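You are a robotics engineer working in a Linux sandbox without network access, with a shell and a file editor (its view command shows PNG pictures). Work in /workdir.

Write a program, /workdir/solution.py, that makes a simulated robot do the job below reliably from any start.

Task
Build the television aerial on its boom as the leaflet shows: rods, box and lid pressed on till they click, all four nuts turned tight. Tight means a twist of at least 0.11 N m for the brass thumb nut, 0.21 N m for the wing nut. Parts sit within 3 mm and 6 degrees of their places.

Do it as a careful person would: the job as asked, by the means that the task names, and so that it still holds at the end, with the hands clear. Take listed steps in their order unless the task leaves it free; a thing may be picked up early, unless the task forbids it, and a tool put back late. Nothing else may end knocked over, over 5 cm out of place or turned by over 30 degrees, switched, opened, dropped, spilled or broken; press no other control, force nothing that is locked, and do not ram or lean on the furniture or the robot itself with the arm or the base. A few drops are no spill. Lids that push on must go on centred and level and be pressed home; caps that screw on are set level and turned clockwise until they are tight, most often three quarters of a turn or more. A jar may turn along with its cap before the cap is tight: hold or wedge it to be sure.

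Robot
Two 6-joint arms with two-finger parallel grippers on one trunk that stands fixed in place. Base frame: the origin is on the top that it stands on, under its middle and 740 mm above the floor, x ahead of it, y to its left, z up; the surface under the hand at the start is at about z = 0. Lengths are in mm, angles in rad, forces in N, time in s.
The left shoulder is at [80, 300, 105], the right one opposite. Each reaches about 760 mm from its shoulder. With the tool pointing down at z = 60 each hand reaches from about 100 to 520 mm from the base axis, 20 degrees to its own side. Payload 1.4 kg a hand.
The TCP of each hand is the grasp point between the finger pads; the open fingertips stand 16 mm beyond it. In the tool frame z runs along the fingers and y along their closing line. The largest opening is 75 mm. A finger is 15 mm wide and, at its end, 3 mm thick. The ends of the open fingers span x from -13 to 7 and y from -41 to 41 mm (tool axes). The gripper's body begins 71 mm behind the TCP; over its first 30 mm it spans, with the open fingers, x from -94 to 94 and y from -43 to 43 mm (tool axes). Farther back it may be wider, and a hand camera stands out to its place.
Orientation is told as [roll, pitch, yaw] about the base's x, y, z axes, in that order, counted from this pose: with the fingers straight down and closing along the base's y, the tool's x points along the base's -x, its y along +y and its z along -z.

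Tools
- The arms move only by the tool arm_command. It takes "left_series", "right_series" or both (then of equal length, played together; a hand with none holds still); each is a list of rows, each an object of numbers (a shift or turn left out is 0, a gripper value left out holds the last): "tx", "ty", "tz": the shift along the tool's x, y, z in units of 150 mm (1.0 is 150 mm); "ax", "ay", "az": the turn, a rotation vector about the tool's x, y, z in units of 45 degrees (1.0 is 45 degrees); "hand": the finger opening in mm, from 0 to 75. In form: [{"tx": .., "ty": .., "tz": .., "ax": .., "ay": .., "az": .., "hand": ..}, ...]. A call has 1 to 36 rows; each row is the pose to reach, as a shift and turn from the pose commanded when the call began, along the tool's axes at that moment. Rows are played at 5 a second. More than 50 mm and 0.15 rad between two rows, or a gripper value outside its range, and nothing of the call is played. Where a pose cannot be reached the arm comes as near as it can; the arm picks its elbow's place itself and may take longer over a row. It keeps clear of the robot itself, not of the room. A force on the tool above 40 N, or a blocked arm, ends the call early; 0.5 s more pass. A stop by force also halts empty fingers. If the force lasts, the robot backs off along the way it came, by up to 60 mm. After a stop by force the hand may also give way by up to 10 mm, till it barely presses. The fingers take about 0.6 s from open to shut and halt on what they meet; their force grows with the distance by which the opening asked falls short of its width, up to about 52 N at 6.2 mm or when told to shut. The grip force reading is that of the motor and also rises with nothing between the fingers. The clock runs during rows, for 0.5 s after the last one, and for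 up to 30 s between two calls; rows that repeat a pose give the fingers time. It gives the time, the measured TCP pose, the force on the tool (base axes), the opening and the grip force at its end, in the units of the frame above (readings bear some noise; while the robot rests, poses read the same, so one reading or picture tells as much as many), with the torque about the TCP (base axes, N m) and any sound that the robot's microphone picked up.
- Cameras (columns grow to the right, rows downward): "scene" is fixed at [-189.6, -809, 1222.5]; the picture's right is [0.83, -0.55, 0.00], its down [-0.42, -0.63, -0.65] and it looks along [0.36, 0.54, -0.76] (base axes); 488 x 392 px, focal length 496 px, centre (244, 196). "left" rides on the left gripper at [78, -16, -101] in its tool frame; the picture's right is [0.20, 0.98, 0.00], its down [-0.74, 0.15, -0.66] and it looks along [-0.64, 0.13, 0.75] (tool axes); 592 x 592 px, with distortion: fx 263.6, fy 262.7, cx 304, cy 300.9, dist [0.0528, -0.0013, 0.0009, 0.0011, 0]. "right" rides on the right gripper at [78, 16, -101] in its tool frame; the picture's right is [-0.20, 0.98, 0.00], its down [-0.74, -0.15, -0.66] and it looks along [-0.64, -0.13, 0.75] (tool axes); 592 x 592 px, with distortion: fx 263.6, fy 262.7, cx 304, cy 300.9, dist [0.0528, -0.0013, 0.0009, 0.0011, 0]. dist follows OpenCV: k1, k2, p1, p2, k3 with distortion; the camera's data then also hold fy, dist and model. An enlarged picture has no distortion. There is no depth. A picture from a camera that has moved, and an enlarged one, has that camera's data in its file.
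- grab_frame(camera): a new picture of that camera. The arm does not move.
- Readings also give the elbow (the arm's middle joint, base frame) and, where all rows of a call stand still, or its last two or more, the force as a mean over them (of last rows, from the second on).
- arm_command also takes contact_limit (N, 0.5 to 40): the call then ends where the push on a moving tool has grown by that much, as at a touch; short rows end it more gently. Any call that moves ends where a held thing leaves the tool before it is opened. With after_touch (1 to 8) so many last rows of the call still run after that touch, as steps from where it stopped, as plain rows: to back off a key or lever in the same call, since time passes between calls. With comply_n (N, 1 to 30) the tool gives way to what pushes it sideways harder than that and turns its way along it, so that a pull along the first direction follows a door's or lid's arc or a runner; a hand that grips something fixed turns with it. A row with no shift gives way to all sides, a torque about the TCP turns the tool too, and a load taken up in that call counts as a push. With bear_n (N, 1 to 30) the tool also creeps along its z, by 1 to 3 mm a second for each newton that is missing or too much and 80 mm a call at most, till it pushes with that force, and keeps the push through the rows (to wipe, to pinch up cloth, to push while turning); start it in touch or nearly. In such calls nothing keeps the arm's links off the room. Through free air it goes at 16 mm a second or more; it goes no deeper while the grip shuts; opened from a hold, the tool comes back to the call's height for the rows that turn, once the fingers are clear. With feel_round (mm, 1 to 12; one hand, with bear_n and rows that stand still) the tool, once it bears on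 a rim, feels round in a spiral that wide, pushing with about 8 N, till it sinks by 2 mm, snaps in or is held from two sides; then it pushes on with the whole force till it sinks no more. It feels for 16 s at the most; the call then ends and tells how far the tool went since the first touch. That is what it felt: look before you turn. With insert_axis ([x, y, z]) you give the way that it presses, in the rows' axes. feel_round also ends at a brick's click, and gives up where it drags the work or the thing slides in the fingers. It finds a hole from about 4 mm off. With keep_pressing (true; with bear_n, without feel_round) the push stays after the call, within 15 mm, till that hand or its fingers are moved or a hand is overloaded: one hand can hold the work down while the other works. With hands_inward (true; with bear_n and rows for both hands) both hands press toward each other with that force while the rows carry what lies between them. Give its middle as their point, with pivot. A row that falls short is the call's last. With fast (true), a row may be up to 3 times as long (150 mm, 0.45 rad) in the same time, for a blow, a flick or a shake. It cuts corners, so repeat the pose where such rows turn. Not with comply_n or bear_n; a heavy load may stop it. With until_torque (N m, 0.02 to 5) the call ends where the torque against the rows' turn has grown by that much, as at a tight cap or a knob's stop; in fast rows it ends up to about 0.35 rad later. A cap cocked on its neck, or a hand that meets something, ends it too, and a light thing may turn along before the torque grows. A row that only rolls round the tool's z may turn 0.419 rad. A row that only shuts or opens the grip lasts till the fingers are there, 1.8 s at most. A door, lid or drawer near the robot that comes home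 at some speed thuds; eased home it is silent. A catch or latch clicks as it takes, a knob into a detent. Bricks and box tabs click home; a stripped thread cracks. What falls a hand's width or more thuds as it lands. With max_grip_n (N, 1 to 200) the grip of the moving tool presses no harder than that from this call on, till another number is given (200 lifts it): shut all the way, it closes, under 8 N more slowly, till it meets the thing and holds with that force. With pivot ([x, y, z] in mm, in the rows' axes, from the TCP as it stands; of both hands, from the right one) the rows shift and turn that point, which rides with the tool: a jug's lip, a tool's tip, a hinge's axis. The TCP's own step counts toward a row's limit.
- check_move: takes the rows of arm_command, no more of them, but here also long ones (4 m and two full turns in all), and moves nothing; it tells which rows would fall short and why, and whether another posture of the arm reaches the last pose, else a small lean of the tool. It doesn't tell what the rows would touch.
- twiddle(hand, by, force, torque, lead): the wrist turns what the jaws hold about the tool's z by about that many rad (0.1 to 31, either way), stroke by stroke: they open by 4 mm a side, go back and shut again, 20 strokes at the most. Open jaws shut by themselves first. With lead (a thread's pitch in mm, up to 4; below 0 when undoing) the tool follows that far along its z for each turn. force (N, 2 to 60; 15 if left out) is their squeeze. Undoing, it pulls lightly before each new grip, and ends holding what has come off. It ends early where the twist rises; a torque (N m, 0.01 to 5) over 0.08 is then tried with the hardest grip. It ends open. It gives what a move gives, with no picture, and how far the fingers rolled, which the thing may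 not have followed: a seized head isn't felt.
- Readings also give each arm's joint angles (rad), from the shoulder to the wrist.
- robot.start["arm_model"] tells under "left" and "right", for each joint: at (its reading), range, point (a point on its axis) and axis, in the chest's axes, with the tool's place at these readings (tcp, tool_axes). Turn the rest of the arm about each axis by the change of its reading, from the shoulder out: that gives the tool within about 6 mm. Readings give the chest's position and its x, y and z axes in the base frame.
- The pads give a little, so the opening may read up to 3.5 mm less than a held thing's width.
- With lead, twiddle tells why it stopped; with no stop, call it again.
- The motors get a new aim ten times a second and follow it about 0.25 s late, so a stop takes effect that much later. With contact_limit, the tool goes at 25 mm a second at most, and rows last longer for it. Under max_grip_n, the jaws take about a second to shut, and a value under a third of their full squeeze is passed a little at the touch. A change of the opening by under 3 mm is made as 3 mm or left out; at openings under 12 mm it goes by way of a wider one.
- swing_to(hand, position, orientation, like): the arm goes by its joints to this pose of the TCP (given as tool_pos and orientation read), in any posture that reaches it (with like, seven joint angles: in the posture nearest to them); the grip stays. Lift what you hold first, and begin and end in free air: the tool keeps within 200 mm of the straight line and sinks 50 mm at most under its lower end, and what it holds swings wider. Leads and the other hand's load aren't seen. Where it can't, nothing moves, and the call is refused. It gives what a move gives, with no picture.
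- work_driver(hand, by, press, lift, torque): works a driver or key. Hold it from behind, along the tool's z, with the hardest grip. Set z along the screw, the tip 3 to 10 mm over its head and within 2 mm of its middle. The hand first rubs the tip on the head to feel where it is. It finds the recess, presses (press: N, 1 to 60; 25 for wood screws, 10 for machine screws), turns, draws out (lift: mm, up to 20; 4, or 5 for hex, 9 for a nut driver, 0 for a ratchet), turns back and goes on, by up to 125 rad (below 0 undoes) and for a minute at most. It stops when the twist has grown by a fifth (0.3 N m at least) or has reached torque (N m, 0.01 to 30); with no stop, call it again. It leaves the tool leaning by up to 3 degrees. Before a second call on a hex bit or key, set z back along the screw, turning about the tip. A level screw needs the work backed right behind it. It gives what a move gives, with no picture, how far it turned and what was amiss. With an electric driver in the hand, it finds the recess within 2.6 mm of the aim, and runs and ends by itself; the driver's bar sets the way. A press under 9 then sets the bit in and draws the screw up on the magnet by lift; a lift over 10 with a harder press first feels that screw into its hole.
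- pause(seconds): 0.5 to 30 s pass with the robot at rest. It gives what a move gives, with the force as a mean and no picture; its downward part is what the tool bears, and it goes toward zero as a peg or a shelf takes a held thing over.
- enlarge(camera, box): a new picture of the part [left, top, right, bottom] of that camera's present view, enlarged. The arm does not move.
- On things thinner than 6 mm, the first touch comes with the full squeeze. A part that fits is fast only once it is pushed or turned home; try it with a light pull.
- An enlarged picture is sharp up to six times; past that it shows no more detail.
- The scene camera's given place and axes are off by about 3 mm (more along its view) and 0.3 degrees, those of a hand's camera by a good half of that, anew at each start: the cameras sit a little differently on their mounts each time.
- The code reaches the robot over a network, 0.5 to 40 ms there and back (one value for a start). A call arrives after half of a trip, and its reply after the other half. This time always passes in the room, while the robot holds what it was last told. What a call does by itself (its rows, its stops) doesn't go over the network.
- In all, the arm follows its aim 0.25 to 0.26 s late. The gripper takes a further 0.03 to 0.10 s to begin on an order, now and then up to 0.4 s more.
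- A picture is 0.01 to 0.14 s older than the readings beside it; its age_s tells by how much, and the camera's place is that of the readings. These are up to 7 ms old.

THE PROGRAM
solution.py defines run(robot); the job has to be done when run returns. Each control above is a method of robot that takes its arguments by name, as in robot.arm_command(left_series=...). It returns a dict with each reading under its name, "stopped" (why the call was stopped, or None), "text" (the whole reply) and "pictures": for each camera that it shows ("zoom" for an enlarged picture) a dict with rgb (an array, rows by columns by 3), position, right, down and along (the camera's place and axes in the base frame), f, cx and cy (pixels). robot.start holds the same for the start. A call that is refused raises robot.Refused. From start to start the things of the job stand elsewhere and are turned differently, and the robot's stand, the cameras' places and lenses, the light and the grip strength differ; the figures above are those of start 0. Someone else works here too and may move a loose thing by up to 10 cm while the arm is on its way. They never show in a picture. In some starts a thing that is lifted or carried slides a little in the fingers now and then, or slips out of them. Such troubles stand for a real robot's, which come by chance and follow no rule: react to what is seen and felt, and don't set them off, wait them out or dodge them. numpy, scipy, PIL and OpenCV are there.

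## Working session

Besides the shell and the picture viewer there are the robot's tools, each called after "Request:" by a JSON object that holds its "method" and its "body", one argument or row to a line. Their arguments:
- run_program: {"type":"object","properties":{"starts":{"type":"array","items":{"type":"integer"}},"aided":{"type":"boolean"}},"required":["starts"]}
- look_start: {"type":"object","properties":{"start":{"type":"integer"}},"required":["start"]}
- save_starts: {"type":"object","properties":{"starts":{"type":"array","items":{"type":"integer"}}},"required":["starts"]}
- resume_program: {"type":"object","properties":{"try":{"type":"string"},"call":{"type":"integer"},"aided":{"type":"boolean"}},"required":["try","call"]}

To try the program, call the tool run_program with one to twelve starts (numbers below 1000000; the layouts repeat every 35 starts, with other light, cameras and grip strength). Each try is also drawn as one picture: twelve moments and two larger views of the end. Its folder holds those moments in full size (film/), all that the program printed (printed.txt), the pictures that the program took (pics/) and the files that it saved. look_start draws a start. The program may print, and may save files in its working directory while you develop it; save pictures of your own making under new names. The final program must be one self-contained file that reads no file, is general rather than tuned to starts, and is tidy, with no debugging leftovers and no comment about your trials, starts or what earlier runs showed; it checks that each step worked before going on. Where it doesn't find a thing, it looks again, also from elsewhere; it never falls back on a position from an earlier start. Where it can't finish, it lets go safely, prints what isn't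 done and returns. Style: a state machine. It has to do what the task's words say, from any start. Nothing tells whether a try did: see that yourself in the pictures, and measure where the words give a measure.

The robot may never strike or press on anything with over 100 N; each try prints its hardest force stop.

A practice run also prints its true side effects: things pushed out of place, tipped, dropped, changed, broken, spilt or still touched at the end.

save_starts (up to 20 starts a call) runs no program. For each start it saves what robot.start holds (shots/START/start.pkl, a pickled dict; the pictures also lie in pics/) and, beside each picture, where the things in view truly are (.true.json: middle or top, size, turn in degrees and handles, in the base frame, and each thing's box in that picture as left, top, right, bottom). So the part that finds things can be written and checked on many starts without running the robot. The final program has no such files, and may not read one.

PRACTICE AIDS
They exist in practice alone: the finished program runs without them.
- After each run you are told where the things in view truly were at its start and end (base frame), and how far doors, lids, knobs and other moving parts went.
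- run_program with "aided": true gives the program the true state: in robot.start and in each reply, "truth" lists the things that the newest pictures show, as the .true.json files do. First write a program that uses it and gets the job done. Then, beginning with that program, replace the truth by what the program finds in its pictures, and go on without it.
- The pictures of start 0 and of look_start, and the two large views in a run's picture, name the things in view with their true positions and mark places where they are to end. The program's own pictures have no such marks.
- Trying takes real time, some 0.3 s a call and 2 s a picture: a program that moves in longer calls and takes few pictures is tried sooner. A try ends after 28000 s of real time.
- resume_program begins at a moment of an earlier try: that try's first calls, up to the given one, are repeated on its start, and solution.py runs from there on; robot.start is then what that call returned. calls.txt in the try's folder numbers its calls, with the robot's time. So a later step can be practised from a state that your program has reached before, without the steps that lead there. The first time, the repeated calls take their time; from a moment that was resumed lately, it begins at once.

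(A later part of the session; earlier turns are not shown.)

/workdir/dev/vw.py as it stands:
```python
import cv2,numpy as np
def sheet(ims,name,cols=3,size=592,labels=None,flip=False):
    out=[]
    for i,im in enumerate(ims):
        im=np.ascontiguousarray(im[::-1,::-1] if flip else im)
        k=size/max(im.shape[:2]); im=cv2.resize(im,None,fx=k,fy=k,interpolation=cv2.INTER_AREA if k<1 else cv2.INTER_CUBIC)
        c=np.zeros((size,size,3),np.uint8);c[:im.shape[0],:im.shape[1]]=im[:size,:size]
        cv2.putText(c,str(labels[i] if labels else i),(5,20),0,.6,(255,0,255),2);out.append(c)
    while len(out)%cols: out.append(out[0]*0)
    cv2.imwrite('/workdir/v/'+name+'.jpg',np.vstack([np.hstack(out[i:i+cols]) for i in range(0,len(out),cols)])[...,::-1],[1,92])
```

View /workdir/v/a.jpg

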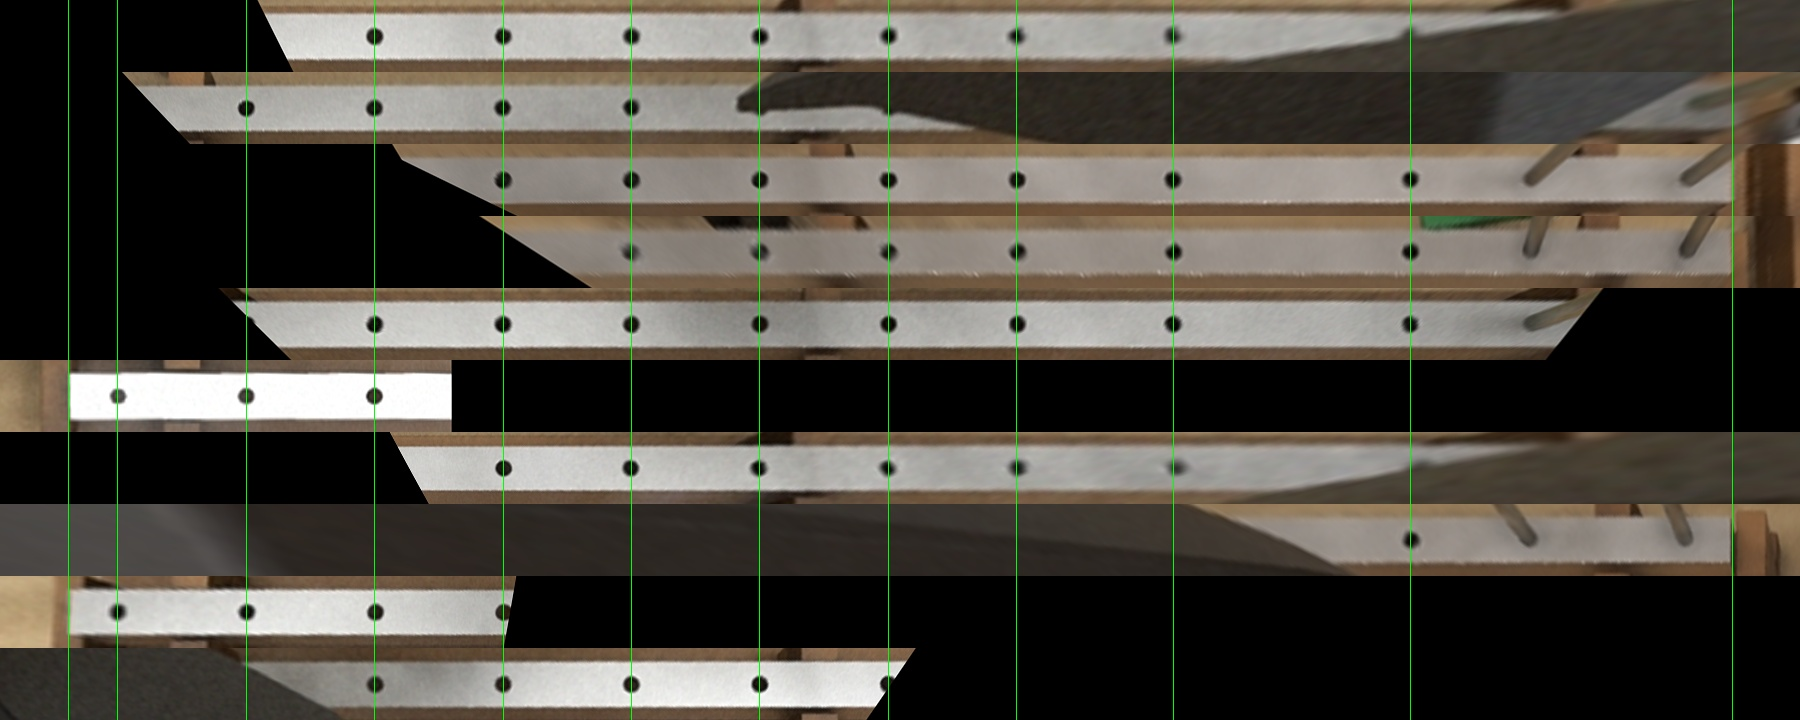

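```bash
cd /workdir; ls; ls dev src runs v | head -150; wc -l src/* dev/*
```

```text
dev
pics
runs
shots
solution.py
src
start0
summary.py
v
dev:
base.py
env.py
kin.py
mosaic.py
pfit.py
shapes0.py
stats.py
t1.py
t2.py
t3.py
t4.py
t5.py
t6.py
t7.py
t8.py
vw.py

runs:
002_start1
003_start0
004_start0
005_start0
006_start0
007_start0
008_start0
009_start1
010_start1

src:
a_geom.py
b_shapes.py
c_vision.py

v:
a.jpg
a.png
b.jpg
boomfit.pkl
boompar.pkl
leaf.png
p0.png
p1.png
p2.png
p3.png
p4.png
  190 src/a_geom.py
   42 src/b_shapes.py
  220 src/c_vision.py
   40 dev/base.py
   17 dev/env.py
   47 dev/kin.py
   11 dev/mosaic.py
   39 dev/pfit.py
   51 dev/shapes0.py
   15 dev/stats.py
    9 dev/t1.py
   24 dev/t2.py
   30 dev/t3.py
   27 dev/t4.py
   27 dev/t5.py
   36 dev/t6.py
    5 dev/t7.py
   20 dev/t8.py
   10 dev/vw.py
  860 total
```

```bash
cd /workdir; cat src/a_geom.py src/b_shapes.py src/c_vision.py
```

```text
import functools
import itertools
import math
from dataclasses import dataclass, field

import cv2
import numpy as np
from scipy.spatial import ConvexHull
from scipy.spatial.transform import Rotation

# ---------------------------------------------------------------------------
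# Rigid motions (4 x 4 matrices, mm and rad)
# ---------------------------------------------------------------------------

X, Y, Z = np.eye(3)
DEG = math.pi / 180
DOWN = np.diag([-1.0, 1.0, -1.0])          # tool axes at orientation [0, 0, 0]


def norm(v):
    return math.sqrt(float(np.dot(v, v)))


def unit(v):
    return np.asarray(v, float) / max(norm(v), 1e-12)


def cross(a, b):
    return np.array([a[1] * b[2] - a[2] * b[1], a[2] * b[0] - a[0] * b[2], a[0] * b[1] - a[1] * b[0]])


def rot(v):
    """Rotation matrix of a rotation vector."""
    return cv2.Rodrigues(np.array(v, float))[0]


def rotvec(R):
    return Rotation.from_matrix(R).as_rotvec()


def pose(p=(0, 0, 0), R=None):
    T = np.eye(4)
    T[:3, 3] = p
    if R is not None:
        T[:3, :3] = R
    return T


def shift(x, y, z):
    return pose((x, y, z))


def turn(axis, angle):
    return pose(R=rot(np.asarray(axis, float) * angle))


def inv(T):
    return pose(-T[:3, :3].T @ T[:3, 3], T[:3, :3].T)


def carry(T, P):
    return np.asarray(P, float) @ T[:3, :3].T + T[:3, 3]


def nudge(T, d):
    """T shifted by d[:3] and turned by d[3:] about its own origin, along the outer axes."""
    return pose(T[:3, 3] + d[:3], rot(d[3:]) @ T[:3, :3])


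def gap(A, B):
    """The nudge that takes A to B."""
    return np.r_[B[:3, 3] - A[:3, 3], rotvec(B[:3, :3] @ A[:3, :3].T)]


def apart(A, B):
    """Distance and angle between two poses."""
    d = gap(A, B)
    return norm(d[:3]), norm(d[3:])


def angle_between(a, b):
    return math.atan2(norm(cross(a, b)), float(np.dot(a, b)))


def wrap(a):
    return (a + math.pi) % (2 * math.pi) - math.pi


# ---------------------------------------------------------------------------
# Shapes: unions of convex pieces, with the edges that a camera can see
# ---------------------------------------------------------------------------

class Piece:
    """A convex solid.  An edge is a row of: two ends, two face normals, a crease flag."""

    def __init__(self, points, tone, along=None, creases=True):
        points = np.asarray(points, float)
        hull = ConvexHull(points)
        eq = hull.equations
        rows = []
        for i, (tri, beside) in enumerate(zip(hull.simplices, hull.neighbors)):
            for k, j in enumerate(beside):
                bend = eq[i, :3] @ eq[j, :3]
                a, b = points[np.delete(tri, k)]
                if j > i and bend < 0.99999 and (along is None or abs(unit(b - a) @ along) > 0.9):
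                    rows.append(np.r_[a, b, eq[i, :3], eq[j, :3], creases and bend < 0.9])
        self.edges, self.tone, self.weight = np.array(rows), tone, 1.0
        self.points = points[hull.vertices]
        self.planes = np.unique(eq.round(5), axis=0)
        self.centre = (points.min(0) + points.max(0)) / 2
        self.radius = np.linalg.norm(points - self.centre, axis=1).max()


class Hole:
    """The rim of a round hole in a flat face."""

    def __init__(self, centre, normal, radius, weight=1.5):
        rim = circle(centre, normal, radius, 16)
        n = np.tile(unit(normal), (16, 1))
        self.edges, self.tone, self.weight = np.c_[rim, np.roll(rim, 1, 0), n, n, np.ones(16)], "hole", weight
        self.points = None


def circle(centre, normal, radius, n=20):
    normal = unit(normal)
    u = unit(cross(normal, X if abs(normal[0]) < 0.8 else Y))
    a = np.arange(n)[:, None] * 2 * math.pi / n
    return centre + radius * (1 + 3.3 / n ** 2) * (np.cos(a) * u + np.sin(a) * cross(normal, u))


def box(xs, ys, zs, tone, rounding=0.0):
    corners = np.array(list(itertools.product(sorted(xs), sorted(ys), sorted(zs))), float)
    if not rounding:
        return Piece(corners, tone)
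    out = np.sign(corners - corners.mean(0))
    ways = [unit(w) for w in itertools.product((0, 1), repeat=3) if any(w)]
    return Piece([c + rounding * s * (1.03 * w - 1) for c, s in zip(corners, out) for w in ways],
                 tone, creases=False)


def tube(a, b, radius, tone, ends=True, end_radius=None):
    a, b = np.array(a, float), np.array(b, float)
    points = np.r_[circle(a, b - a, radius), circle(b, b - a, end_radius or radius)]
    return Piece(points, tone, None if ends else unit(b - a))


def prism(outline, axis, span, tone):
    """A flat outline, given in the other two axes, drawn out along one axis."""
    return Piece([np.insert(np.array(p, float), axis, s) for p in outline for s in span], tone)


def weighted(weight, item):
    """The item, with its edges counting this much in a fit."""
    item.weight = weight
    return item


class Shape:
    def __init__(self, *items):
        self.pieces = [p for p in items if p.points is not None]
        self.edges = np.vstack([np.c_[p.edges, np.full(len(p.edges), p.weight)] for p in items])
        self.tones = np.concatenate([[p.tone] * len(p.edges) for p in items])
        self.points = np.vstack([p.points for p in self.pieces])
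        self.centres = np.array([p.centre for p in self.pieces])
        self.radii = np.array([p.radius for p in self.pieces])
        self.radius = np.linalg.norm(self.points, axis=1).max()

    def hides(self, P, eye, margin=-0.06):
        """Which of the points P lie behind or inside the shape, seen from the eye."""
        hidden = np.zeros(len(P), bool)
        ray = eye - P
        length = np.einsum("ij,ij->i", ray, ray)
        for piece in self.pieces:
            to = piece.centre - P
            t = np.clip(np.einsum("ij,ij->i", to, ray) / length, 0, 1)
            off = to - t[:, None] * ray
            near = np.flatnonzero(~hidden & (np.einsum("ij,ij->i", off, off) < (piece.radius + 1 + margin) ** 2))
            if len(near):
                height = P[near] @ piece.planes[:, :3].T + piece.planes[:, 3] - margin
                rate = ray[near] @ piece.planes[:, :3].T
                t = -height / np.where(np.abs(rate) < 1e-9, 1e-9, rate)
                enter = np.where(rate <= -1e-9, t, 0).max(1)
                hidden[near] = np.maximum(enter, 0) < np.where(rate > -1e-9, t, 1).min(1)
        return hidden

    def distance(self, P):
        """A lower bound of each point's distance from the shape (below 0 inside)."""
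        return np.min([(P @ p.planes[:, :3].T + p.planes[:, 3]).max(1) for p in self.pieces], axis=0)


# ---------------------------------------------------------------------------
# The gripper, in the tool's frame
# ---------------------------------------------------------------------------

TIP = 15.0                                   # the fingertips, along the tool's z
CAMERA = {"left": pose((77.8, -16.1, -101.4), rot(np.array([-34.36, -27.96, 74.72]) * DEG)),
          "right": pose((77.8, 16.1, -101.4), rot(np.array([-29.5, -36.25, 96.8]) * DEG))}


def finger_pieces(opening):
    pieces = []
    for s in (1, -1):
        def section(z, xs, ys):
            return [(x, s * (opening / 2 + y), z) for x in xs for y in ys]

        pieces += [Piece(section(14.8, (5.5, -5.1), (0, 2.7)) + section(7.3, (6.1,), (0, 4))
                         + section(1.2, (-17.3,), (0,)) + section(-12.1, (5.9, -29.3), (0.8, 7.3)),
                         "black", creases=False),
                   Piece(section(-11.1, (5.9, -28.6), (0.8, 6.9)) + section(-51.2, (5.7, -64.8), (3.2, 23.9)),
                         "black", creases=False)]
    return pieces


@functools.lru_cache(200)
def fingers(opening):
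    """The two fingers, with only the edges that stand out against what lies behind them."""
    shape = Shape(*finger_pieces(opening))
    za, zb = shape.edges[:, 2], shape.edges[:, 5]
    keep = (np.abs(za - zb) > 0.01) | (za > 0)
    shape.edges, shape.tones = shape.edges[keep], shape.tones[keep]
    return shape


@functools.lru_cache(200)
def gripper(opening):
    """All of the hand that its camera can see."""
    half = opening / 2 + 26
    return Shape(*finger_pieces(opening), box((-95, 8), (-half, half), (-74, -63), "black"),
                 box((-90, 8), (-46, 46), (-92, -72), "black"), tube((-44, 0, -90), (-44, 0, -200), 31, "black"),
                 *[box((-68, 7), (s * (opening / 2 + 3), s * half), (-64, -50), "black") for s in (1, -1)])


# ---------------------------------------------------------------------------
# Pictures, and fitting a shape's edges to them
# ---------------------------------------------------------------------------

class View:
    """One picture, with its lens and the pose of its camera in the base frame."""

    def __init__(self, picture):
        self.rgb = np.asarray(picture["rgb"], np.uint8)
        self.size = np.array(self.rgb.shape[1::-1])
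        self.f = np.array([picture["f"], picture.get("fy", picture["f"])])
        self.centre = np.array([picture["cx"], picture["cy"]]) - 0.5
        self.dist = np.array(picture.get("dist", np.zeros(5)), float)
        axes = np.array([picture["right"], picture["down"], picture["along"]]).T
        self.pose = pose(picture["position"], Rotation.from_matrix(axes).as_matrix())
        smooth = np.log(cv2.GaussianBlur(self.rgb.astype(np.float32), (0, 0), 0.9) + 14)
        self.colour = cv2.transform(smooth, np.float32([[.3, .5, .2], [1, -1, 0], [.5, .5, -1]]))

    def pixels(self, C):
        """Pixels of points given in the camera's frame."""
        k1, k2, p1, p2, _ = self.dist
        depth = np.maximum(C[..., 2], 1.0)
        x, y = C[..., 0] / depth, C[..., 1] / depth
        r2 = np.minimum(x * x + y * y, 6.0)
        k = 1 + r2 * (k1 + k2 * r2)
        return np.stack([x * k + 2 * p1 * x * y + p2 * (r2 + 2 * x * x),
                         y * k + 2 * p2 * x * y + p1 * (r2 + 2 * y * y)], -1) * self.f + self.centre

    def project(self, P):
        return self.pixels(carry(inv(self.pose), P))

    def rays(self, uv):
        """Directions in the base frame of the given pixels."""
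        uv = np.asarray(uv, float)
        C = np.concatenate([(uv - self.centre) / self.f, np.ones(uv.shape[:-1] + (1,))], -1)
        for _ in range(8):
            C[..., :2] += 0.85 * (uv - self.pixels(C)) / self.f
        return C @ self.pose[:3, :3].T

    def inside(self, uv, border=0):
        return np.all((uv >= border) & (uv <= self.size - 1 - border), axis=-1)

    def edge_field(self, shrink):
        """Cosine and sine of twice the gradient's angle, faded out where there is no clear edge."""
        small = cv2.resize(self.colour, None, fx=shrink, fy=shrink, interpolation=cv2.INTER_AREA)
        gx, gy = cv2.Sobel(small, cv2.CV_32F, 1, 0) / 8, cv2.Sobel(small, cv2.CV_32F, 0, 1) / 8
        xx, xy, yy = (gx * gx).sum(2), (gx * gy).sum(2), (gy * gy).sum(2)
        return cv2.GaussianBlur(np.dstack([xx - yy, 2 * xy]) / (xx + yy + 0.03 ** 2)[..., None], (0, 0), 0.8)

    def read(self, uv, image=None):
        uv = np.ascontiguousarray(uv, np.float32)
        flat = cv2.remap(self.colour if image is None else image, uv.reshape(len(uv), -1, 2), None,
                         cv2.INTER_LINEAR, borderMode=cv2.BORDER_REPLICATE)
        return flat.reshape(uv.shape[:-1] + (-1,))


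@dataclass
class Outline:
    """Points on the visible edges of a shape, with their directions, in the shape's frame."""
    points: np.ndarray
    ways: np.ndarray
    tones: np.ndarray
    inward: np.ndarray


def outline(shape, T, view, blockers=(), count=300):
    """Sample the edges that the view shows of the shape at pose T, save those behind blockers."""
    eye = carry(inv(T), view.pose[:3, 3])
    a, b, n1, n2 = (shape.edges[:, i:i + 3] for i in (0, 3, 6, 9))
    front1, front2 = (np.einsum("ij,ij->i", n, eye - a) / np.linalg.norm(eye - a, axis=1) for n in (n1, n2))
    rim = (front1 > 0) != (front2 > 0)
    shown = np.flatnonzero(rim | ((np.minimum(front1, front2) > 0.05) & (shape.edges[:, 12] > 0)))
    to_camera = inv(view.pose) @ T
    a, b = a[shown], b[shown]
    span = np.linalg.norm(np.cross(b - a, (a + b) / 2 - eye), axis=1) / np.linalg.norm((a + b) / 2 - eye, axis=1)
    span *= shape.edges[shown, 13]
    ends = np.cumsum(span + 1e-9)
    at = (np.arange(8 * count) + 0.5) * ends[-1] / (8 * count)
    k = np.searchsorted(ends, at)
    P = b[k] + (a[k] - b[k]) * ((ends[k] - at) / (span[k] + 1e-9))[:, None]
    C = carry(to_camera, P)
    keep = np.flatnonzero((C[:, 2] > 25) & view.inside(view.pixels(C), 5))
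    if len(keep):
        weight = np.cumsum(1 / C[keep, 2])
        keep = keep[np.unique(np.searchsorted(weight, (np.arange(count) + 0.5) * weight[-1] / count))]
        keep = keep[~shape.hides(P[keep], eye)]
    for other, place in blockers:
        M = inv(place) @ T
        keep = keep[~other.hides(carry(M, P[keep]), carry(M, eye), 0.5)]
    k = k[keep]
    ways = (b - a)[k] / np.linalg.norm((b - a)[k], axis=1, keepdims=True)
    return Outline(P[keep], ways, shape.tones[shown[k]], -(n1 + n2)[shown[k]] * rim[shown[k], None])


def trace(line, T, view):
    """Pixels and unit normals of an outline at pose T, and the pixels to a millimetre."""
    M = inv(view.pose) @ T
    C = carry(M, line.points)
    uv = view.pixels(C)
    way = view.pixels(C + 0.2 * line.ways @ M[:3, :3].T) - uv
    way /= np.linalg.norm(way, axis=1, keepdims=True) + 1e-12
    return uv, np.c_[-way[:, 1], way[:, 0]], view.f[0] / C[:, 2]


def contrast(view, uv, normal, reach):
    """Offsets along each normal, and the strength of the edge at each of them."""
    offsets = np.arange(-reach - 1, reach + 2.0)
    spots = uv[:, None] + offsets[None, :, None] * normal[:, None]
    side = 1.5 * np.c_[normal[:, 1], -normal[:, 0]][:, None]
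    profile = (view.read(spots - side) + view.read(spots) + view.read(spots + side)) / 3
    return offsets[1:-1], np.linalg.norm(profile[:, 2:] - profile[:, :-2], axis=2) / 2


def edge_offsets(view, uv, normal, spread):
    """Offset (px) of the likeliest edge near each point, and how clear that edge is (0 to 1)."""
    offsets, strength = contrast(view, uv, normal, int(min(3 * spread.max() + 2, 60)))
    mid = strength[:, 1:-1]
    clear = mid ** 2 / (mid ** 2 + 0.03 ** 2) * ((mid >= strength[:, :-2]) & (mid > strength[:, 2:]))
    best = np.argmax(clear * mid ** 0.4 * np.exp(-0.5 * (offsets[1:-1] / spread[:, None]) ** 2), axis=1)
    i = np.arange(len(uv))
    low, top, high = strength[i, best], strength[i, best + 1], strength[i, best + 2]
    fine = np.clip(0.5 * (high - low) / np.maximum(2 * top - low - high, 1e-6), -0.5, 0.5)
    return offsets[best + 1] + fine, clear[i, best]


def slopes(line, T, view, normal):
    """How far each outline point moves along its normal (px) for a nudge of the pose."""
    arm = line.points @ T[:3, :3].T
    C = carry(inv(view.pose), arm + T[:3, 3])
    uv = view.pixels(C)
    g = np.stack([np.einsum("ij,ij->i", view.pixels(C + 0.1 * e) - uv, normal) for e in view.pose[:3, :3]], 1) / 0.1
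    return np.c_[g, np.cross(arm, g)]


@dataclass
class Fit:
    pose: np.ndarray
    score: float            # share of the outline that lies on clear edges
    seen: int               # number of outline points
    info: np.ndarray        # information matrix of a nudge, from the pictures alone


def trust(shift_mm, turn_deg, axes=np.eye(3)):
    """Information matrix of a nudge with these standard deviations along the given axes."""
    sigma = np.r_[np.broadcast_to(shift_mm, 3), np.broadcast_to(turn_deg, 3) * DEG]
    both = np.kron(np.eye(2), axes)
    return both @ np.diag(sigma ** -2.0) @ both.T


def fit(shape, start, views, prior, blockers=(), spreads=(1.5, 1.0, 0.6, 0.35, 0.2, 0.2), expected=None, count=300):
    """Move the shape from its start pose until its edges lie on those of the views.

    The spreads (mm) tell how far an edge is sought in each round; the prior ties the result to the
    expected pose."""
    T, expected = start, start if expected is None else expected
    result = Fit(T, 0.0, 0, np.zeros((6, 6)))
    for i, spread in enumerate(spreads):
        if i % 2 == 0:
            lines = [(view, outline(shape, T, view, blockers, count)) for view in views]
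        rows = []
        for view, line in lines:
            if len(line.points) > 3:
                uv, normal, scale = trace(line, T, view)
                width = np.hypot(spread * scale, 0.7)
                offset, clear = edge_offsets(view, uv, normal, width)
                sigma = np.hypot(0.06 * scale, 0.25) * math.sqrt(count / 25)
                rows.append(np.c_[slopes(line, T, view, normal), offset, clear, width, sigma])
        if not rows:
            break
        rows = np.vstack(rows)
        J, (offset, clear, width, sigma) = rows[:, :6], rows[:, 6:].T
        d = np.zeros(6)
        for tight in (2.0, 1.3, 1.0, 0.8):
            good = clear / (1 + ((offset - J @ d) / (tight * width)) ** 2) ** 2
            info = (J.T * (good / sigma ** 2)) @ J
            d = np.linalg.solve(info + prior, J.T @ (good * offset / sigma ** 2) + prior @ gap(T, expected))
        T = nudge(T, d)
        result = Fit(T, float(np.mean(clear * (np.abs(offset - J @ d) < 1.2 * width))), len(rows), info)
    return result


def match(line, poses, view, spread):
    """For each pose, the share of the outline that lies on edges, give or take spread (mm)."""
    M = inv(view.pose) @ np.array(poses)
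    C = np.einsum("kij,nj->kni", M[:, :3, :3], line.points) + M[:, None, :3, 3]
    uv = view.pixels(C)
    way = view.pixels(C + 0.2 * np.einsum("kij,nj->kni", M[:, :3, :3], line.ways)) - uv
    way /= np.linalg.norm(way, axis=2, keepdims=True) + 1e-12
    shrink = min(1.0, 1.5 * np.median(C[..., 2]) / (spread * view.f[0]))
    across = view.read((uv + 0.5) * shrink - 0.5, view.edge_field(shrink))
    return np.mean((way[..., 1] ** 2 - way[..., 0] ** 2) * across[..., 0] - 2 * way[..., 0] * way[..., 1] * across[..., 1], 1)


def slide(shape, starts, view, reach, blockers=(), count=160, keep=3):
    """Shift the shape across the view, by up to reach mm from each start, to where its edges match best."""
    eye = view.pose[:3, 3]
    scale = view.f[0] / carry(inv(view.pose), starts[0][:3, 3])[2]
    shrink = min(1.0, 24 / (reach * scale))
    n = int(reach * scale * shrink) + 1
    windows = [np.lib.stride_tricks.sliding_window_view(np.pad(m, n + 2), (2 * n + 1, 2 * n + 1))
               for m in cv2.split(view.edge_field(shrink))]
    dy, dx = np.mgrid[-n:n + 1, -n:n + 1]
    found = []
    for T in starts:
        line = outline(shape, T, view, blockers, count)
        if len(line.points) < 10:
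            continue
        uv, normal, _ = trace(line, T, view)
        u, v = np.rint((uv + 0.5) * shrink - 0.5).astype(int).T + 2
        score = (np.tensordot(normal[:, 0] ** 2 - normal[:, 1] ** 2, windows[0][v, u], 1)
                 + np.tensordot(2 * normal[:, 0] * normal[:, 1], windows[1][v, u], 1)) / len(uv)
        score *= 1 - 0.15 * (dx ** 2 + dy ** 2) / n ** 2
        best = np.argmax(score)
        middle = uv.mean(0)
        was, now = view.rays([middle, middle + np.array([dx.flat[best], dy.flat[best]]) / shrink])
        swing = pose(eye, rot(cross(unit(was), unit(now)))) @ pose(-eye)
        found.append((score.flat[best], swing @ T))
    return sorted(found, key=lambda item: -item[0])[:keep]
```

```bash
cd /workdir; cat dev/env.py dev/base.py dev/shapes0.py dev/pfit.py; cat solution.py
```

```text
import sys,pickle,glob,time,json,os
sys.path.insert(0,'/workdir/dev')
for _f in sorted(glob.glob('/workdir/src/[a-y]_*.py')): exec(compile(open(_f).read(),_f,'exec'))
from vw import sheet
np.set_printoptions(precision=2,suppress=True,linewidth=160)
def draw(view,items,blockers=(),k=1,count=500,crop=None):
    im=cv2.resize(view.rgb,None,fx=k,fy=k,interpolation=cv2.INTER_CUBIC) if k!=1 else view.rgb.copy()
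    cols=[(0,255,0),(255,0,255),(0,255,255),(255,0,0),(0,0,255)]
    for j,(shape,T) in enumerate(items):
        line=outline(shape,T,view,blockers,count)
        if len(line.points)==0: continue
        for u in (trace(line,T,view)[0]+.5)*k-.5: cv2.circle(im,(int(u[0]*16),int(u[1]*16)),14,cols[j%5],-1,cv2.LINE_AA,4)
    return im
def rectify(view,T,xs,ys,z,res):
    x,y=np.meshgrid(np.arange(*xs,res),np.arange(*ys,res))
    uv=view.project(carry(T,np.stack([x,y,x*0+z],-1)))
    return cv2.remap(view.rgb,uv.astype(np.float32),None,cv2.INTER_CUBIC)
import numpy as np, pickle, time, cv2
from scipy.spatial.transform import Rotation as Rot
R0=np.diag([-1.,1.,-1.])
def ori2R(o): return Rot.from_euler('xyz',o).as_matrix()@R0
def R2ori(R): return Rot.from_matrix(R@R0.T).as_euler('xyz')
def rv(v): return Rot.from_rotvec(v).as_matrix()
def Rz(a): return rv([0,0,a])
class Kin:
    def __init__(s,start,side):
        m=start['arm_model'][side]; c=np.array(start['chest position'])
        s.idx=[0,1,3,4,5,6]
        s.at=np.array(m['at'])[s.idx]; s.rng=np.array(m['range'])[s.idx]
        s.pt=np.array(m['point'])[s.idx]+c; s.ax=np.array(m['axis'])[s.idx]; s.ax/=np.linalg.norm(s.ax,axis=1)[:,None]
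        s.tcp=np.array(m['tcp'])+c; s.R=Rot.from_matrix(np.array(m['tool_axes']).T).as_matrix()
    def fk(s,q,jac=False):
        R=np.eye(3);t=np.zeros(3);A=[];P=[]
        for i in range(6):
            A.append(R@s.ax[i]);P.append(R@s.pt[i]+t)
            Ri=rv(s.ax[i]*(q[i]-s.at[i])); t=t+R@(s.pt[i]-Ri@s.pt[i]); R=R@Ri
        p=R@s.tcp+t; Rt=R@s.R
        if jac:
            J=np.array([np.r_[np.cross(A[i],p-P[i]),A[i]] for i in range(6)]).T
            return p,Rt,J,np.array(P)
        return p,Rt
    def ik(s,p,R,q0=None):
        q=np.array([np.arctan2(p[1]-s.pt[0,1],p[0]-s.pt[0,0])*s.ax[0,2],.4,1.4,1.2,1.57,0] if q0 is None else q0,float)
        for it in range(60):
            pp,RR,J,_=s.fk(q,True)
            e=np.r_[p-pp,200*Rot.from_matrix(R@RR.T).as_rotvec()]
            if np.linalg.norm(e)<.01:break
            J[3:]*=200
            dq=np.linalg.solve(J.T@J+25*np.eye(6),J.T@e); dq*=min(1,.4/np.abs(dq).max())
            q+=dq
        return q,np.linalg.norm(e),np.minimum(q-s.rng[:,0],s.rng[:,1]-q)
    def ok(s,p,R):
        q,e,m=s.ik(np.array(p,float),R); return e<1 and m.min()>.03
def proj(pic,P):
    c=np.array([pic['right'],pic['down'],pic['along']])@(np.asarray(P,float)-pic['position'])
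    x,y=c[:2]/c[2]; k=1+pic.get('dist',[0])[0]*(x*x+y*y)
    return np.array([pic['f']*x*k+pic['cx'],pic['f']*y*k+pic['cy']]),c[2]
def mk_boom(s1=262.5,s2=210.5,h0=169.5,h1=87.5,d0=31.5,pitch=42.,hr=2.6,pw=22.5,pl=289.,pz=6.,ew=14.5,e0=278.,e1=287.7,ez=26.,b0=7.8,b1=19.5,bz=28.,bl=6.,by0=236.5,by1=-31.5,by2=-241.5,sr=3.,top=31.,w=7.5):
    it=[weighted(.5,box((-w,w),(-277.5,277.5),(16,top),'metal')),weighted(.3,box((-pw,pw),(-pl,pl),(0,pz),'wood'))]
    for s in (1,-1):
        it.append(box((-ew,ew),(s*e0,s*e1),(pz-1,ez),'wood'))
        for by in (by0,by1,by2): it.append(box((s*b0,s*b1),(by-bl,by+bl),(pz-1,bz),'wood'))
    for y in (s1,s2): it+= [tube((0,y,30),(0,y,74),sr,'metal',ends=False),tube((0,y,74),(0,y,75),sr,'metal',end_radius=sr-1)]
    for y in [h0,h1]+[d0-pitch*k for k in range(8)]: it.append(Hole((0,y,top),Z,hr,4))
    return Shape(*it)
def mk_rod(half=64.,tone='black',bw=12.,bh=15.,r=1.8,l0=7.8,l1=11.8,ly=7.,cz=3.,cx=1.5,pr=2.4,pl=6.,tz=5.,tr=3.,cl=5.,cr=3.2):
    it=[box((-bw,bw),(-8,8),(0,bh),tone,r),tube((0,0,1),(0,0,-pl+1),pr,tone,ends=False),tube((0,0,-pl+1),(0,0,-pl),pr,tone,end_radius=pr-1)]
    for s in (1,-1):
        it+=[prism([(s*l0,0),(s*l1,0),(s*l1,bh-27),(s*(l0+cx),bh-27),(s*l0,bh-27+cz)],1,(-ly,ly),tone),tube((s*11,0,tz),(s*(half-cl),0,tz),tr,'metal',ends=False),tube((s*(half-cl),0,tz),(s*half,0,tz),cr,tone)]
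    return Shape(*it)
def mk_block(hy=26.,hr=3.3,w=10.,top=20.,vy=13.,vz=8.,ey=22.):
    it=[]
    for s in (1,-1):
        it+=[tube((0,s*hy,0),(0,s*hy,22),36-hy,'black'),Hole((0,s*hy,22),Z,hr),prism([(0,0),(s*ey,0),(s*ey,top),(s*vy,top),(0,vz)],0,(-w,w),'black')]
    return Shape(*it)
def mk_strap(hy=26.,hr=3.3,w=9.,t=4.,ty=6.5,tz=13.5,y0=16.,y1=18.,z1=3.,iy=5.5):
    it=[prism([(-ty,16),(ty,16),(iy,tz),(-iy,tz)],0,(-w,w),'steel')]
    for s in (1,-1):
        it+=[tube((0,s*hy,0),(0,s*hy,t),36-hy,'steel'),Hole((0,s*hy,t),Z,hr),prism([(s*ty,16),(s*iy,tz),(s*y0,.5),(s*y1,z1)],0,(-w,w),'steel')]
    return Shape(*it)
def mk_wing(r0=6.,r1=5.5,h=10.,t=1.6,a0=5.,az=1.,bz=13.,c0=10.,d0=5.,dz=11.,hr=3.,cr=4.):
    it=[tube((0,0,0),(0,0,h),r0,'steel',end_radius=r1),Hole((0,0,0),-Z,cr),Hole((0,0,h),Z,hr)]
    for s in (1,-1): it.append(prism([(s*a0,az),(s*15,bz),(s*15,22),(s*c0,22),(s*d0,dz)],1,(-t,t),'steel'))
    return Shape(*it)
def mk_thumb(r=7.,hr=2.,c=.5):
    return Shape(Piece(np.r_[circle((0,0,0),Z,r),circle((0,0,17-c),Z,r),circle((0,0,17),Z,r-c)],'brass'),Hole((0,0,17),Z,hr))
def mk_base(f0=0.,f1=2.,px=36.,py=18.5,pz=7.,sx=22.,sr=2.,r=1.5):
    it=[box((-38.5,38.5),(-21.5,21.5),(f0,f1),'yellow'),box((-px,px),(-py,py),(f1-2,pz),'yellow',r)]
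    for s in (1,-1): it+=[tube((s*sx,0,pz),(s*sx,0,25),sr,'brass',ends=False),tube((s*sx,0,25),(s*sx,0,26),sr,'brass',end_radius=sr-.8),box((s*7.8,s*11.8),(-18,18),(-12,0),'yellow')]
    return Shape(*it)
def mk_lid(x=38.5,y=21.5,h=35.):
    return Shape(box((-x,x),(-y,y),(0,h),'yellow'))
def mk_board(t=1.6,hx=22.,hr=2.6,cx=6.,cy=6.5,cz=12.5,r=2.,wx=2.8,wy=7.):
    return Shape(box((-29,29),(-11,11),(0,t),'green'),Hole((hx,0,t),Z,hr),Hole((-hx,0,t),Z,hr),box((-cx,cx),(-cy,cy),(t-1,cz),'black',r),box((-wx,wx),(-wy,wy),(t,13),'copper',1.))
def mk_dipole(ex=22.,er=7.,hr=2.4,et=2.,ez=10.,tz=10.,tr=2.5,dy=35.,bw=12.,by=7.,r=1.8,half=104.):
    it=[box((-bw,bw),(-by,by),(0,28),'black',r)];R=dy/2;cx=half-tr-R
    for s in (1,-1):
        path=[(s*(bw-1),0,tz)]+[(s*(cx+R*np.sin(a)),-R+R*np.cos(a),tz) for a in np.linspace(0,np.pi,9)]+[(s*(ex+er-1),-dy,tz)]
        it+=[tube(a,b,tr,'metal',ends=False) for a,b in zip(path,path[1:])]
        it+=[tube((s*ex,-dy,ez-et),(s*ex,-dy,ez+et),er,'metal'),Hole((s*ex,-dy,ez+et),Z,hr)]
    return Shape(*it)
def mk_fingers(g=75.,tz=16.,x0=3.,x1=-7.,fx=5.5,fz=12.,bx=-19.,bz=3.,kz=-13.,kx=-31.,t0=2.5,t1=6.,t2=21.,i1=.2,i2=2.,ux=-58.,k0=5.5,u0=5.5):
    it=[]
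    for s in (1,-1):
        def ring(z,xa,xb,ya,yb): return [(x,s*(g/2+y),z) for x in (xa,xb) for y in (ya,yb)]
        it.append(Piece(ring(tz,x0,x1,0,t0)+[(fx,s*g/2,fz),(fx,s*(g/2+t0+(t1-t0)*(tz-fz)/(tz-kz)),fz),(bx,s*g/2,bz)]+ring(kz,k0,kx,i1,t1),'black',creases=False))
        it.append(Piece(ring(kz+1,k0,kx+.7,i1,t1-.4)+ring(-50,u0,ux,i2,t2),'black',creases=False))
    return Shape(*it)
import inspect
def tool_pose(r,s): return pose(r[s+'_tool_pos'],Rotation.from_euler('xyz',r[s+'_orientation']).as_matrix()@DOWN)
def nearest(shape,P,W):
    a,b=shape.edges[:,:3],shape.edges[:,3:6];d=b-a;L=(d*d).sum(1)+1e-12
    t=np.clip(((P@d.T)-(a*d).sum(1))/L,0,1)
    Q=a[None]+t[...,None]*d[None]
    dist=np.linalg.norm(Q-P[:,None],axis=2)+.05*(1-np.abs(W@(d/np.sqrt(L)[:,None]).T))
    return Q[np.arange(len(P)),dist.argmin(1)]
def pfit(mk,obs,spreads=(1.2,1,.8,.6,.4,.3,.2,.2,.15),fixed=(),sig=1.5,count=400,**init):
    """obs: list of dict(views,T,prior,E,kw,block)"""
    par={k:p.default for k,p in inspect.signature(mk).parameters.items()};par.update(init)
    names=[k for k in par if isinstance(par[k],float) and k not in fixed];p0=np.array([par[k] for k in names])
    for sp in spreads:
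        cache={}
        def sh(k,kw):
            key=(k,str(kw))
            if key not in cache: cache[key]=mk(**{**par,**kw,**({k:par[k]+.03} if k else {})})
            return cache[key]
        H=np.eye(len(names))/sig**2;g=(p0-[par[k] for k in names])/sig**2;back=[];sc=[]
        for o in obs:
            S=sh(None,o.get('kw',{}));T=o['T'];A=o['prior'].copy();a=o['prior']@gap(T,o.get('E',T));Bm=np.zeros((6,len(names)))
            for vi,v in enumerate(o['views']):
                if 'kws' in o: o['kw']=o['kws'][vi];S=sh(None,o['kw'])
                line=outline(S,T,v,o.get('block',()),count)
                if len(line.points)<5: continue
                uv,n,scale=trace(line,T,v);w=np.hypot(sp*scale,.7);off,clear=edge_offsets(v,uv,n,w)
                J=slopes(line,T,v,n);gm=J[:,:3]@T[:3,:3]
                Jp=np.stack([np.einsum('ij,ij->i',gm,nearest(sh(k,o.get('kw',{})),line.points,line.ways)-line.points)/.03 for k in names],1)
                Jp=np.clip(Jp,-2.5*scale[:,None],2.5*scale[:,None])
                wt=clear/(1+(off/(1.5*w))**2)**2/(np.hypot(.06*scale,.25)**2*count/100)
                A+=(J.T*wt)@J;a+=J.T@(wt*off);Bm+=(J.T*wt)@Jp;H+=(Jp.T*wt)@Jp;g+=Jp.T@(wt*off)
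                o['score']=np.mean(clear*(abs(off)<1.2*w));sc.append(o['score'])
            Ai=np.linalg.inv(A);H-=Bm.T@Ai@Bm;g-=Bm.T@Ai@a;back.append((Ai,a,Bm))
        d=np.linalg.solve(H,g)
        for k,x in zip(names,d): par[k]+=float(x)
        for o,(Ai,a,Bm) in zip(obs,back): o['T']=nudge(o['T'],Ai@(a-Bm@d))
    sd=np.sqrt(np.diag(np.linalg.inv(H)))
    print(mk.__name__,'score %.2f'%np.mean(sc),', '.join(f'{k}={par[k]:.2f}'+('?' if s>.2 else '') for k,s in zip(names,sd)))
    return par
import numpy as np, pickle, time, cv2
from scipy.spatial.transform import Rotation as Rot
R0=np.diag([-1.,1.,-1.])
def ori2R(o): return Rot.from_euler('xyz',o).as_matrix()@R0
def R2ori(R): return Rot.from_matrix(R@R0.T).as_euler('xyz')
def rv(v): return Rot.from_rotvec(v).as_matrix()
def Rz(a): return rv([0,0,a])
class Kin:
    def __init__(s,start,side):
        m=start['arm_model'][side]; c=np.array(start['chest position'])
        s.idx=[0,1,3,4,5,6]
        s.at=np.array(m['at'])[s.idx]; s.rng=np.array(m['range'])[s.idx]
        s.pt=np.array(m['point'])[s.idx]+c; s.ax=np.array(m['axis'])[s.idx]; s.ax/=np.linalg.norm(s.ax,axis=1)[:,None]
        s.tcp=np.array(m['tcp'])+c; s.R=Rot.from_matrix(np.array(m['tool_axes']).T).as_matrix()
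    def fk(s,q,jac=False):
        R=np.eye(3);t=np.zeros(3);A=[];P=[]
        for i in range(6):
            A.append(R@s.ax[i]);P.append(R@s.pt[i]+t)
            Ri=rv(s.ax[i]*(q[i]-s.at[i])); t=t+R@(s.pt[i]-Ri@s.pt[i]); R=R@Ri
        p=R@s.tcp+t; Rt=R@s.R
        if jac:
            J=np.array([np.r_[np.cross(A[i],p-P[i]),A[i]] for i in range(6)]).T
            return p,Rt,J,np.array(P)
        return p,Rt
    def ik(s,p,R,q0=None):
        q=np.array([np.arctan2(p[1]-s.pt[0,1],p[0]-s.pt[0,0])*s.ax[0,2],.4,1.4,1.2,1.57,0] if q0 is None else q0,float)
        for it in range(60):
            pp,RR,J,_=s.fk(q,True)
            e=np.r_[p-pp,200*Rot.from_matrix(R@RR.T).as_rotvec()]
            if np.linalg.norm(e)<.01:break
            J[3:]*=200
            dq=np.linalg.solve(J.T@J+25*np.eye(6),J.T@e); dq*=min(1,.4/np.abs(dq).max())
            q+=dq
        return q,np.linalg.norm(e),np.minimum(q-s.rng[:,0],s.rng[:,1]-q)
    def ok(s,p,R):
        q,e,m=s.ik(np.array(p,float),R); return e<1 and m.min()>.03
def proj(pic,P):
    c=np.array([pic['right'],pic['down'],pic['along']])@(np.asarray(P,float)-pic['position'])
    x,y=c[:2]/c[2]; k=1+pic.get('dist',[0])[0]*(x*x+y*y)
    return np.array([pic['f']*x*k+pic['cx'],pic['f']*y*k+pic['cy']]),c[2]
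def run(robot):
    K={s:Kin(robot.start,s) for s in('left','right')}
    log=[]
    def go(side,p,R):
        print(side,K[side].ok(p,R))
        try: return robot.swing_to(hand=side,position=list(map(float,p)),orientation=R2ori(R).tolist())
        except robot.Refused as e: print('ref',e)
    go('right',[330,-260,170],ori2R([0,-.6,0])@Rz(0))
    Rr=Rz(np.pi/2-.2)@ori2R([0,-.85,0])
    go('right',[300,-190,190],Rr)
    for yaw in (0,-1.57,-2.5,.7):
        r=go('left',[330,60,120],Rz(yaw))if 0 else go('left',[330,60,120],Rz(yaw)@ori2R([0,0,0]))
        r=robot.pause(seconds=.5)
        g=robot.grab_frame(camera='right');u,d=proj(g['pictures']['right'],np.array(r['left_tool_pos'])+[0,0,70])
        h=130*263/d
        z=robot.enlarge(camera='right',box=[int(max(0,u[0]-h)),int(max(0,u[1]-h)),int(min(592,u[0]+h)),int(min(592,u[1]+h))])
        u,d=proj(g['pictures']['right'],np.array(r['left_tool_pos'])+[0,0,10]);h=55*263/d
        z2=robot.enlarge(camera='right',box=[int(max(0,u[0]-h)),int(max(0,u[1]-h)),int(min(592,u[0]+h)),int(min(592,u[1]+h))])
        log.append((r,g,z,z2))
    pickle.dump(log,open('log.pkl','wb'))
```

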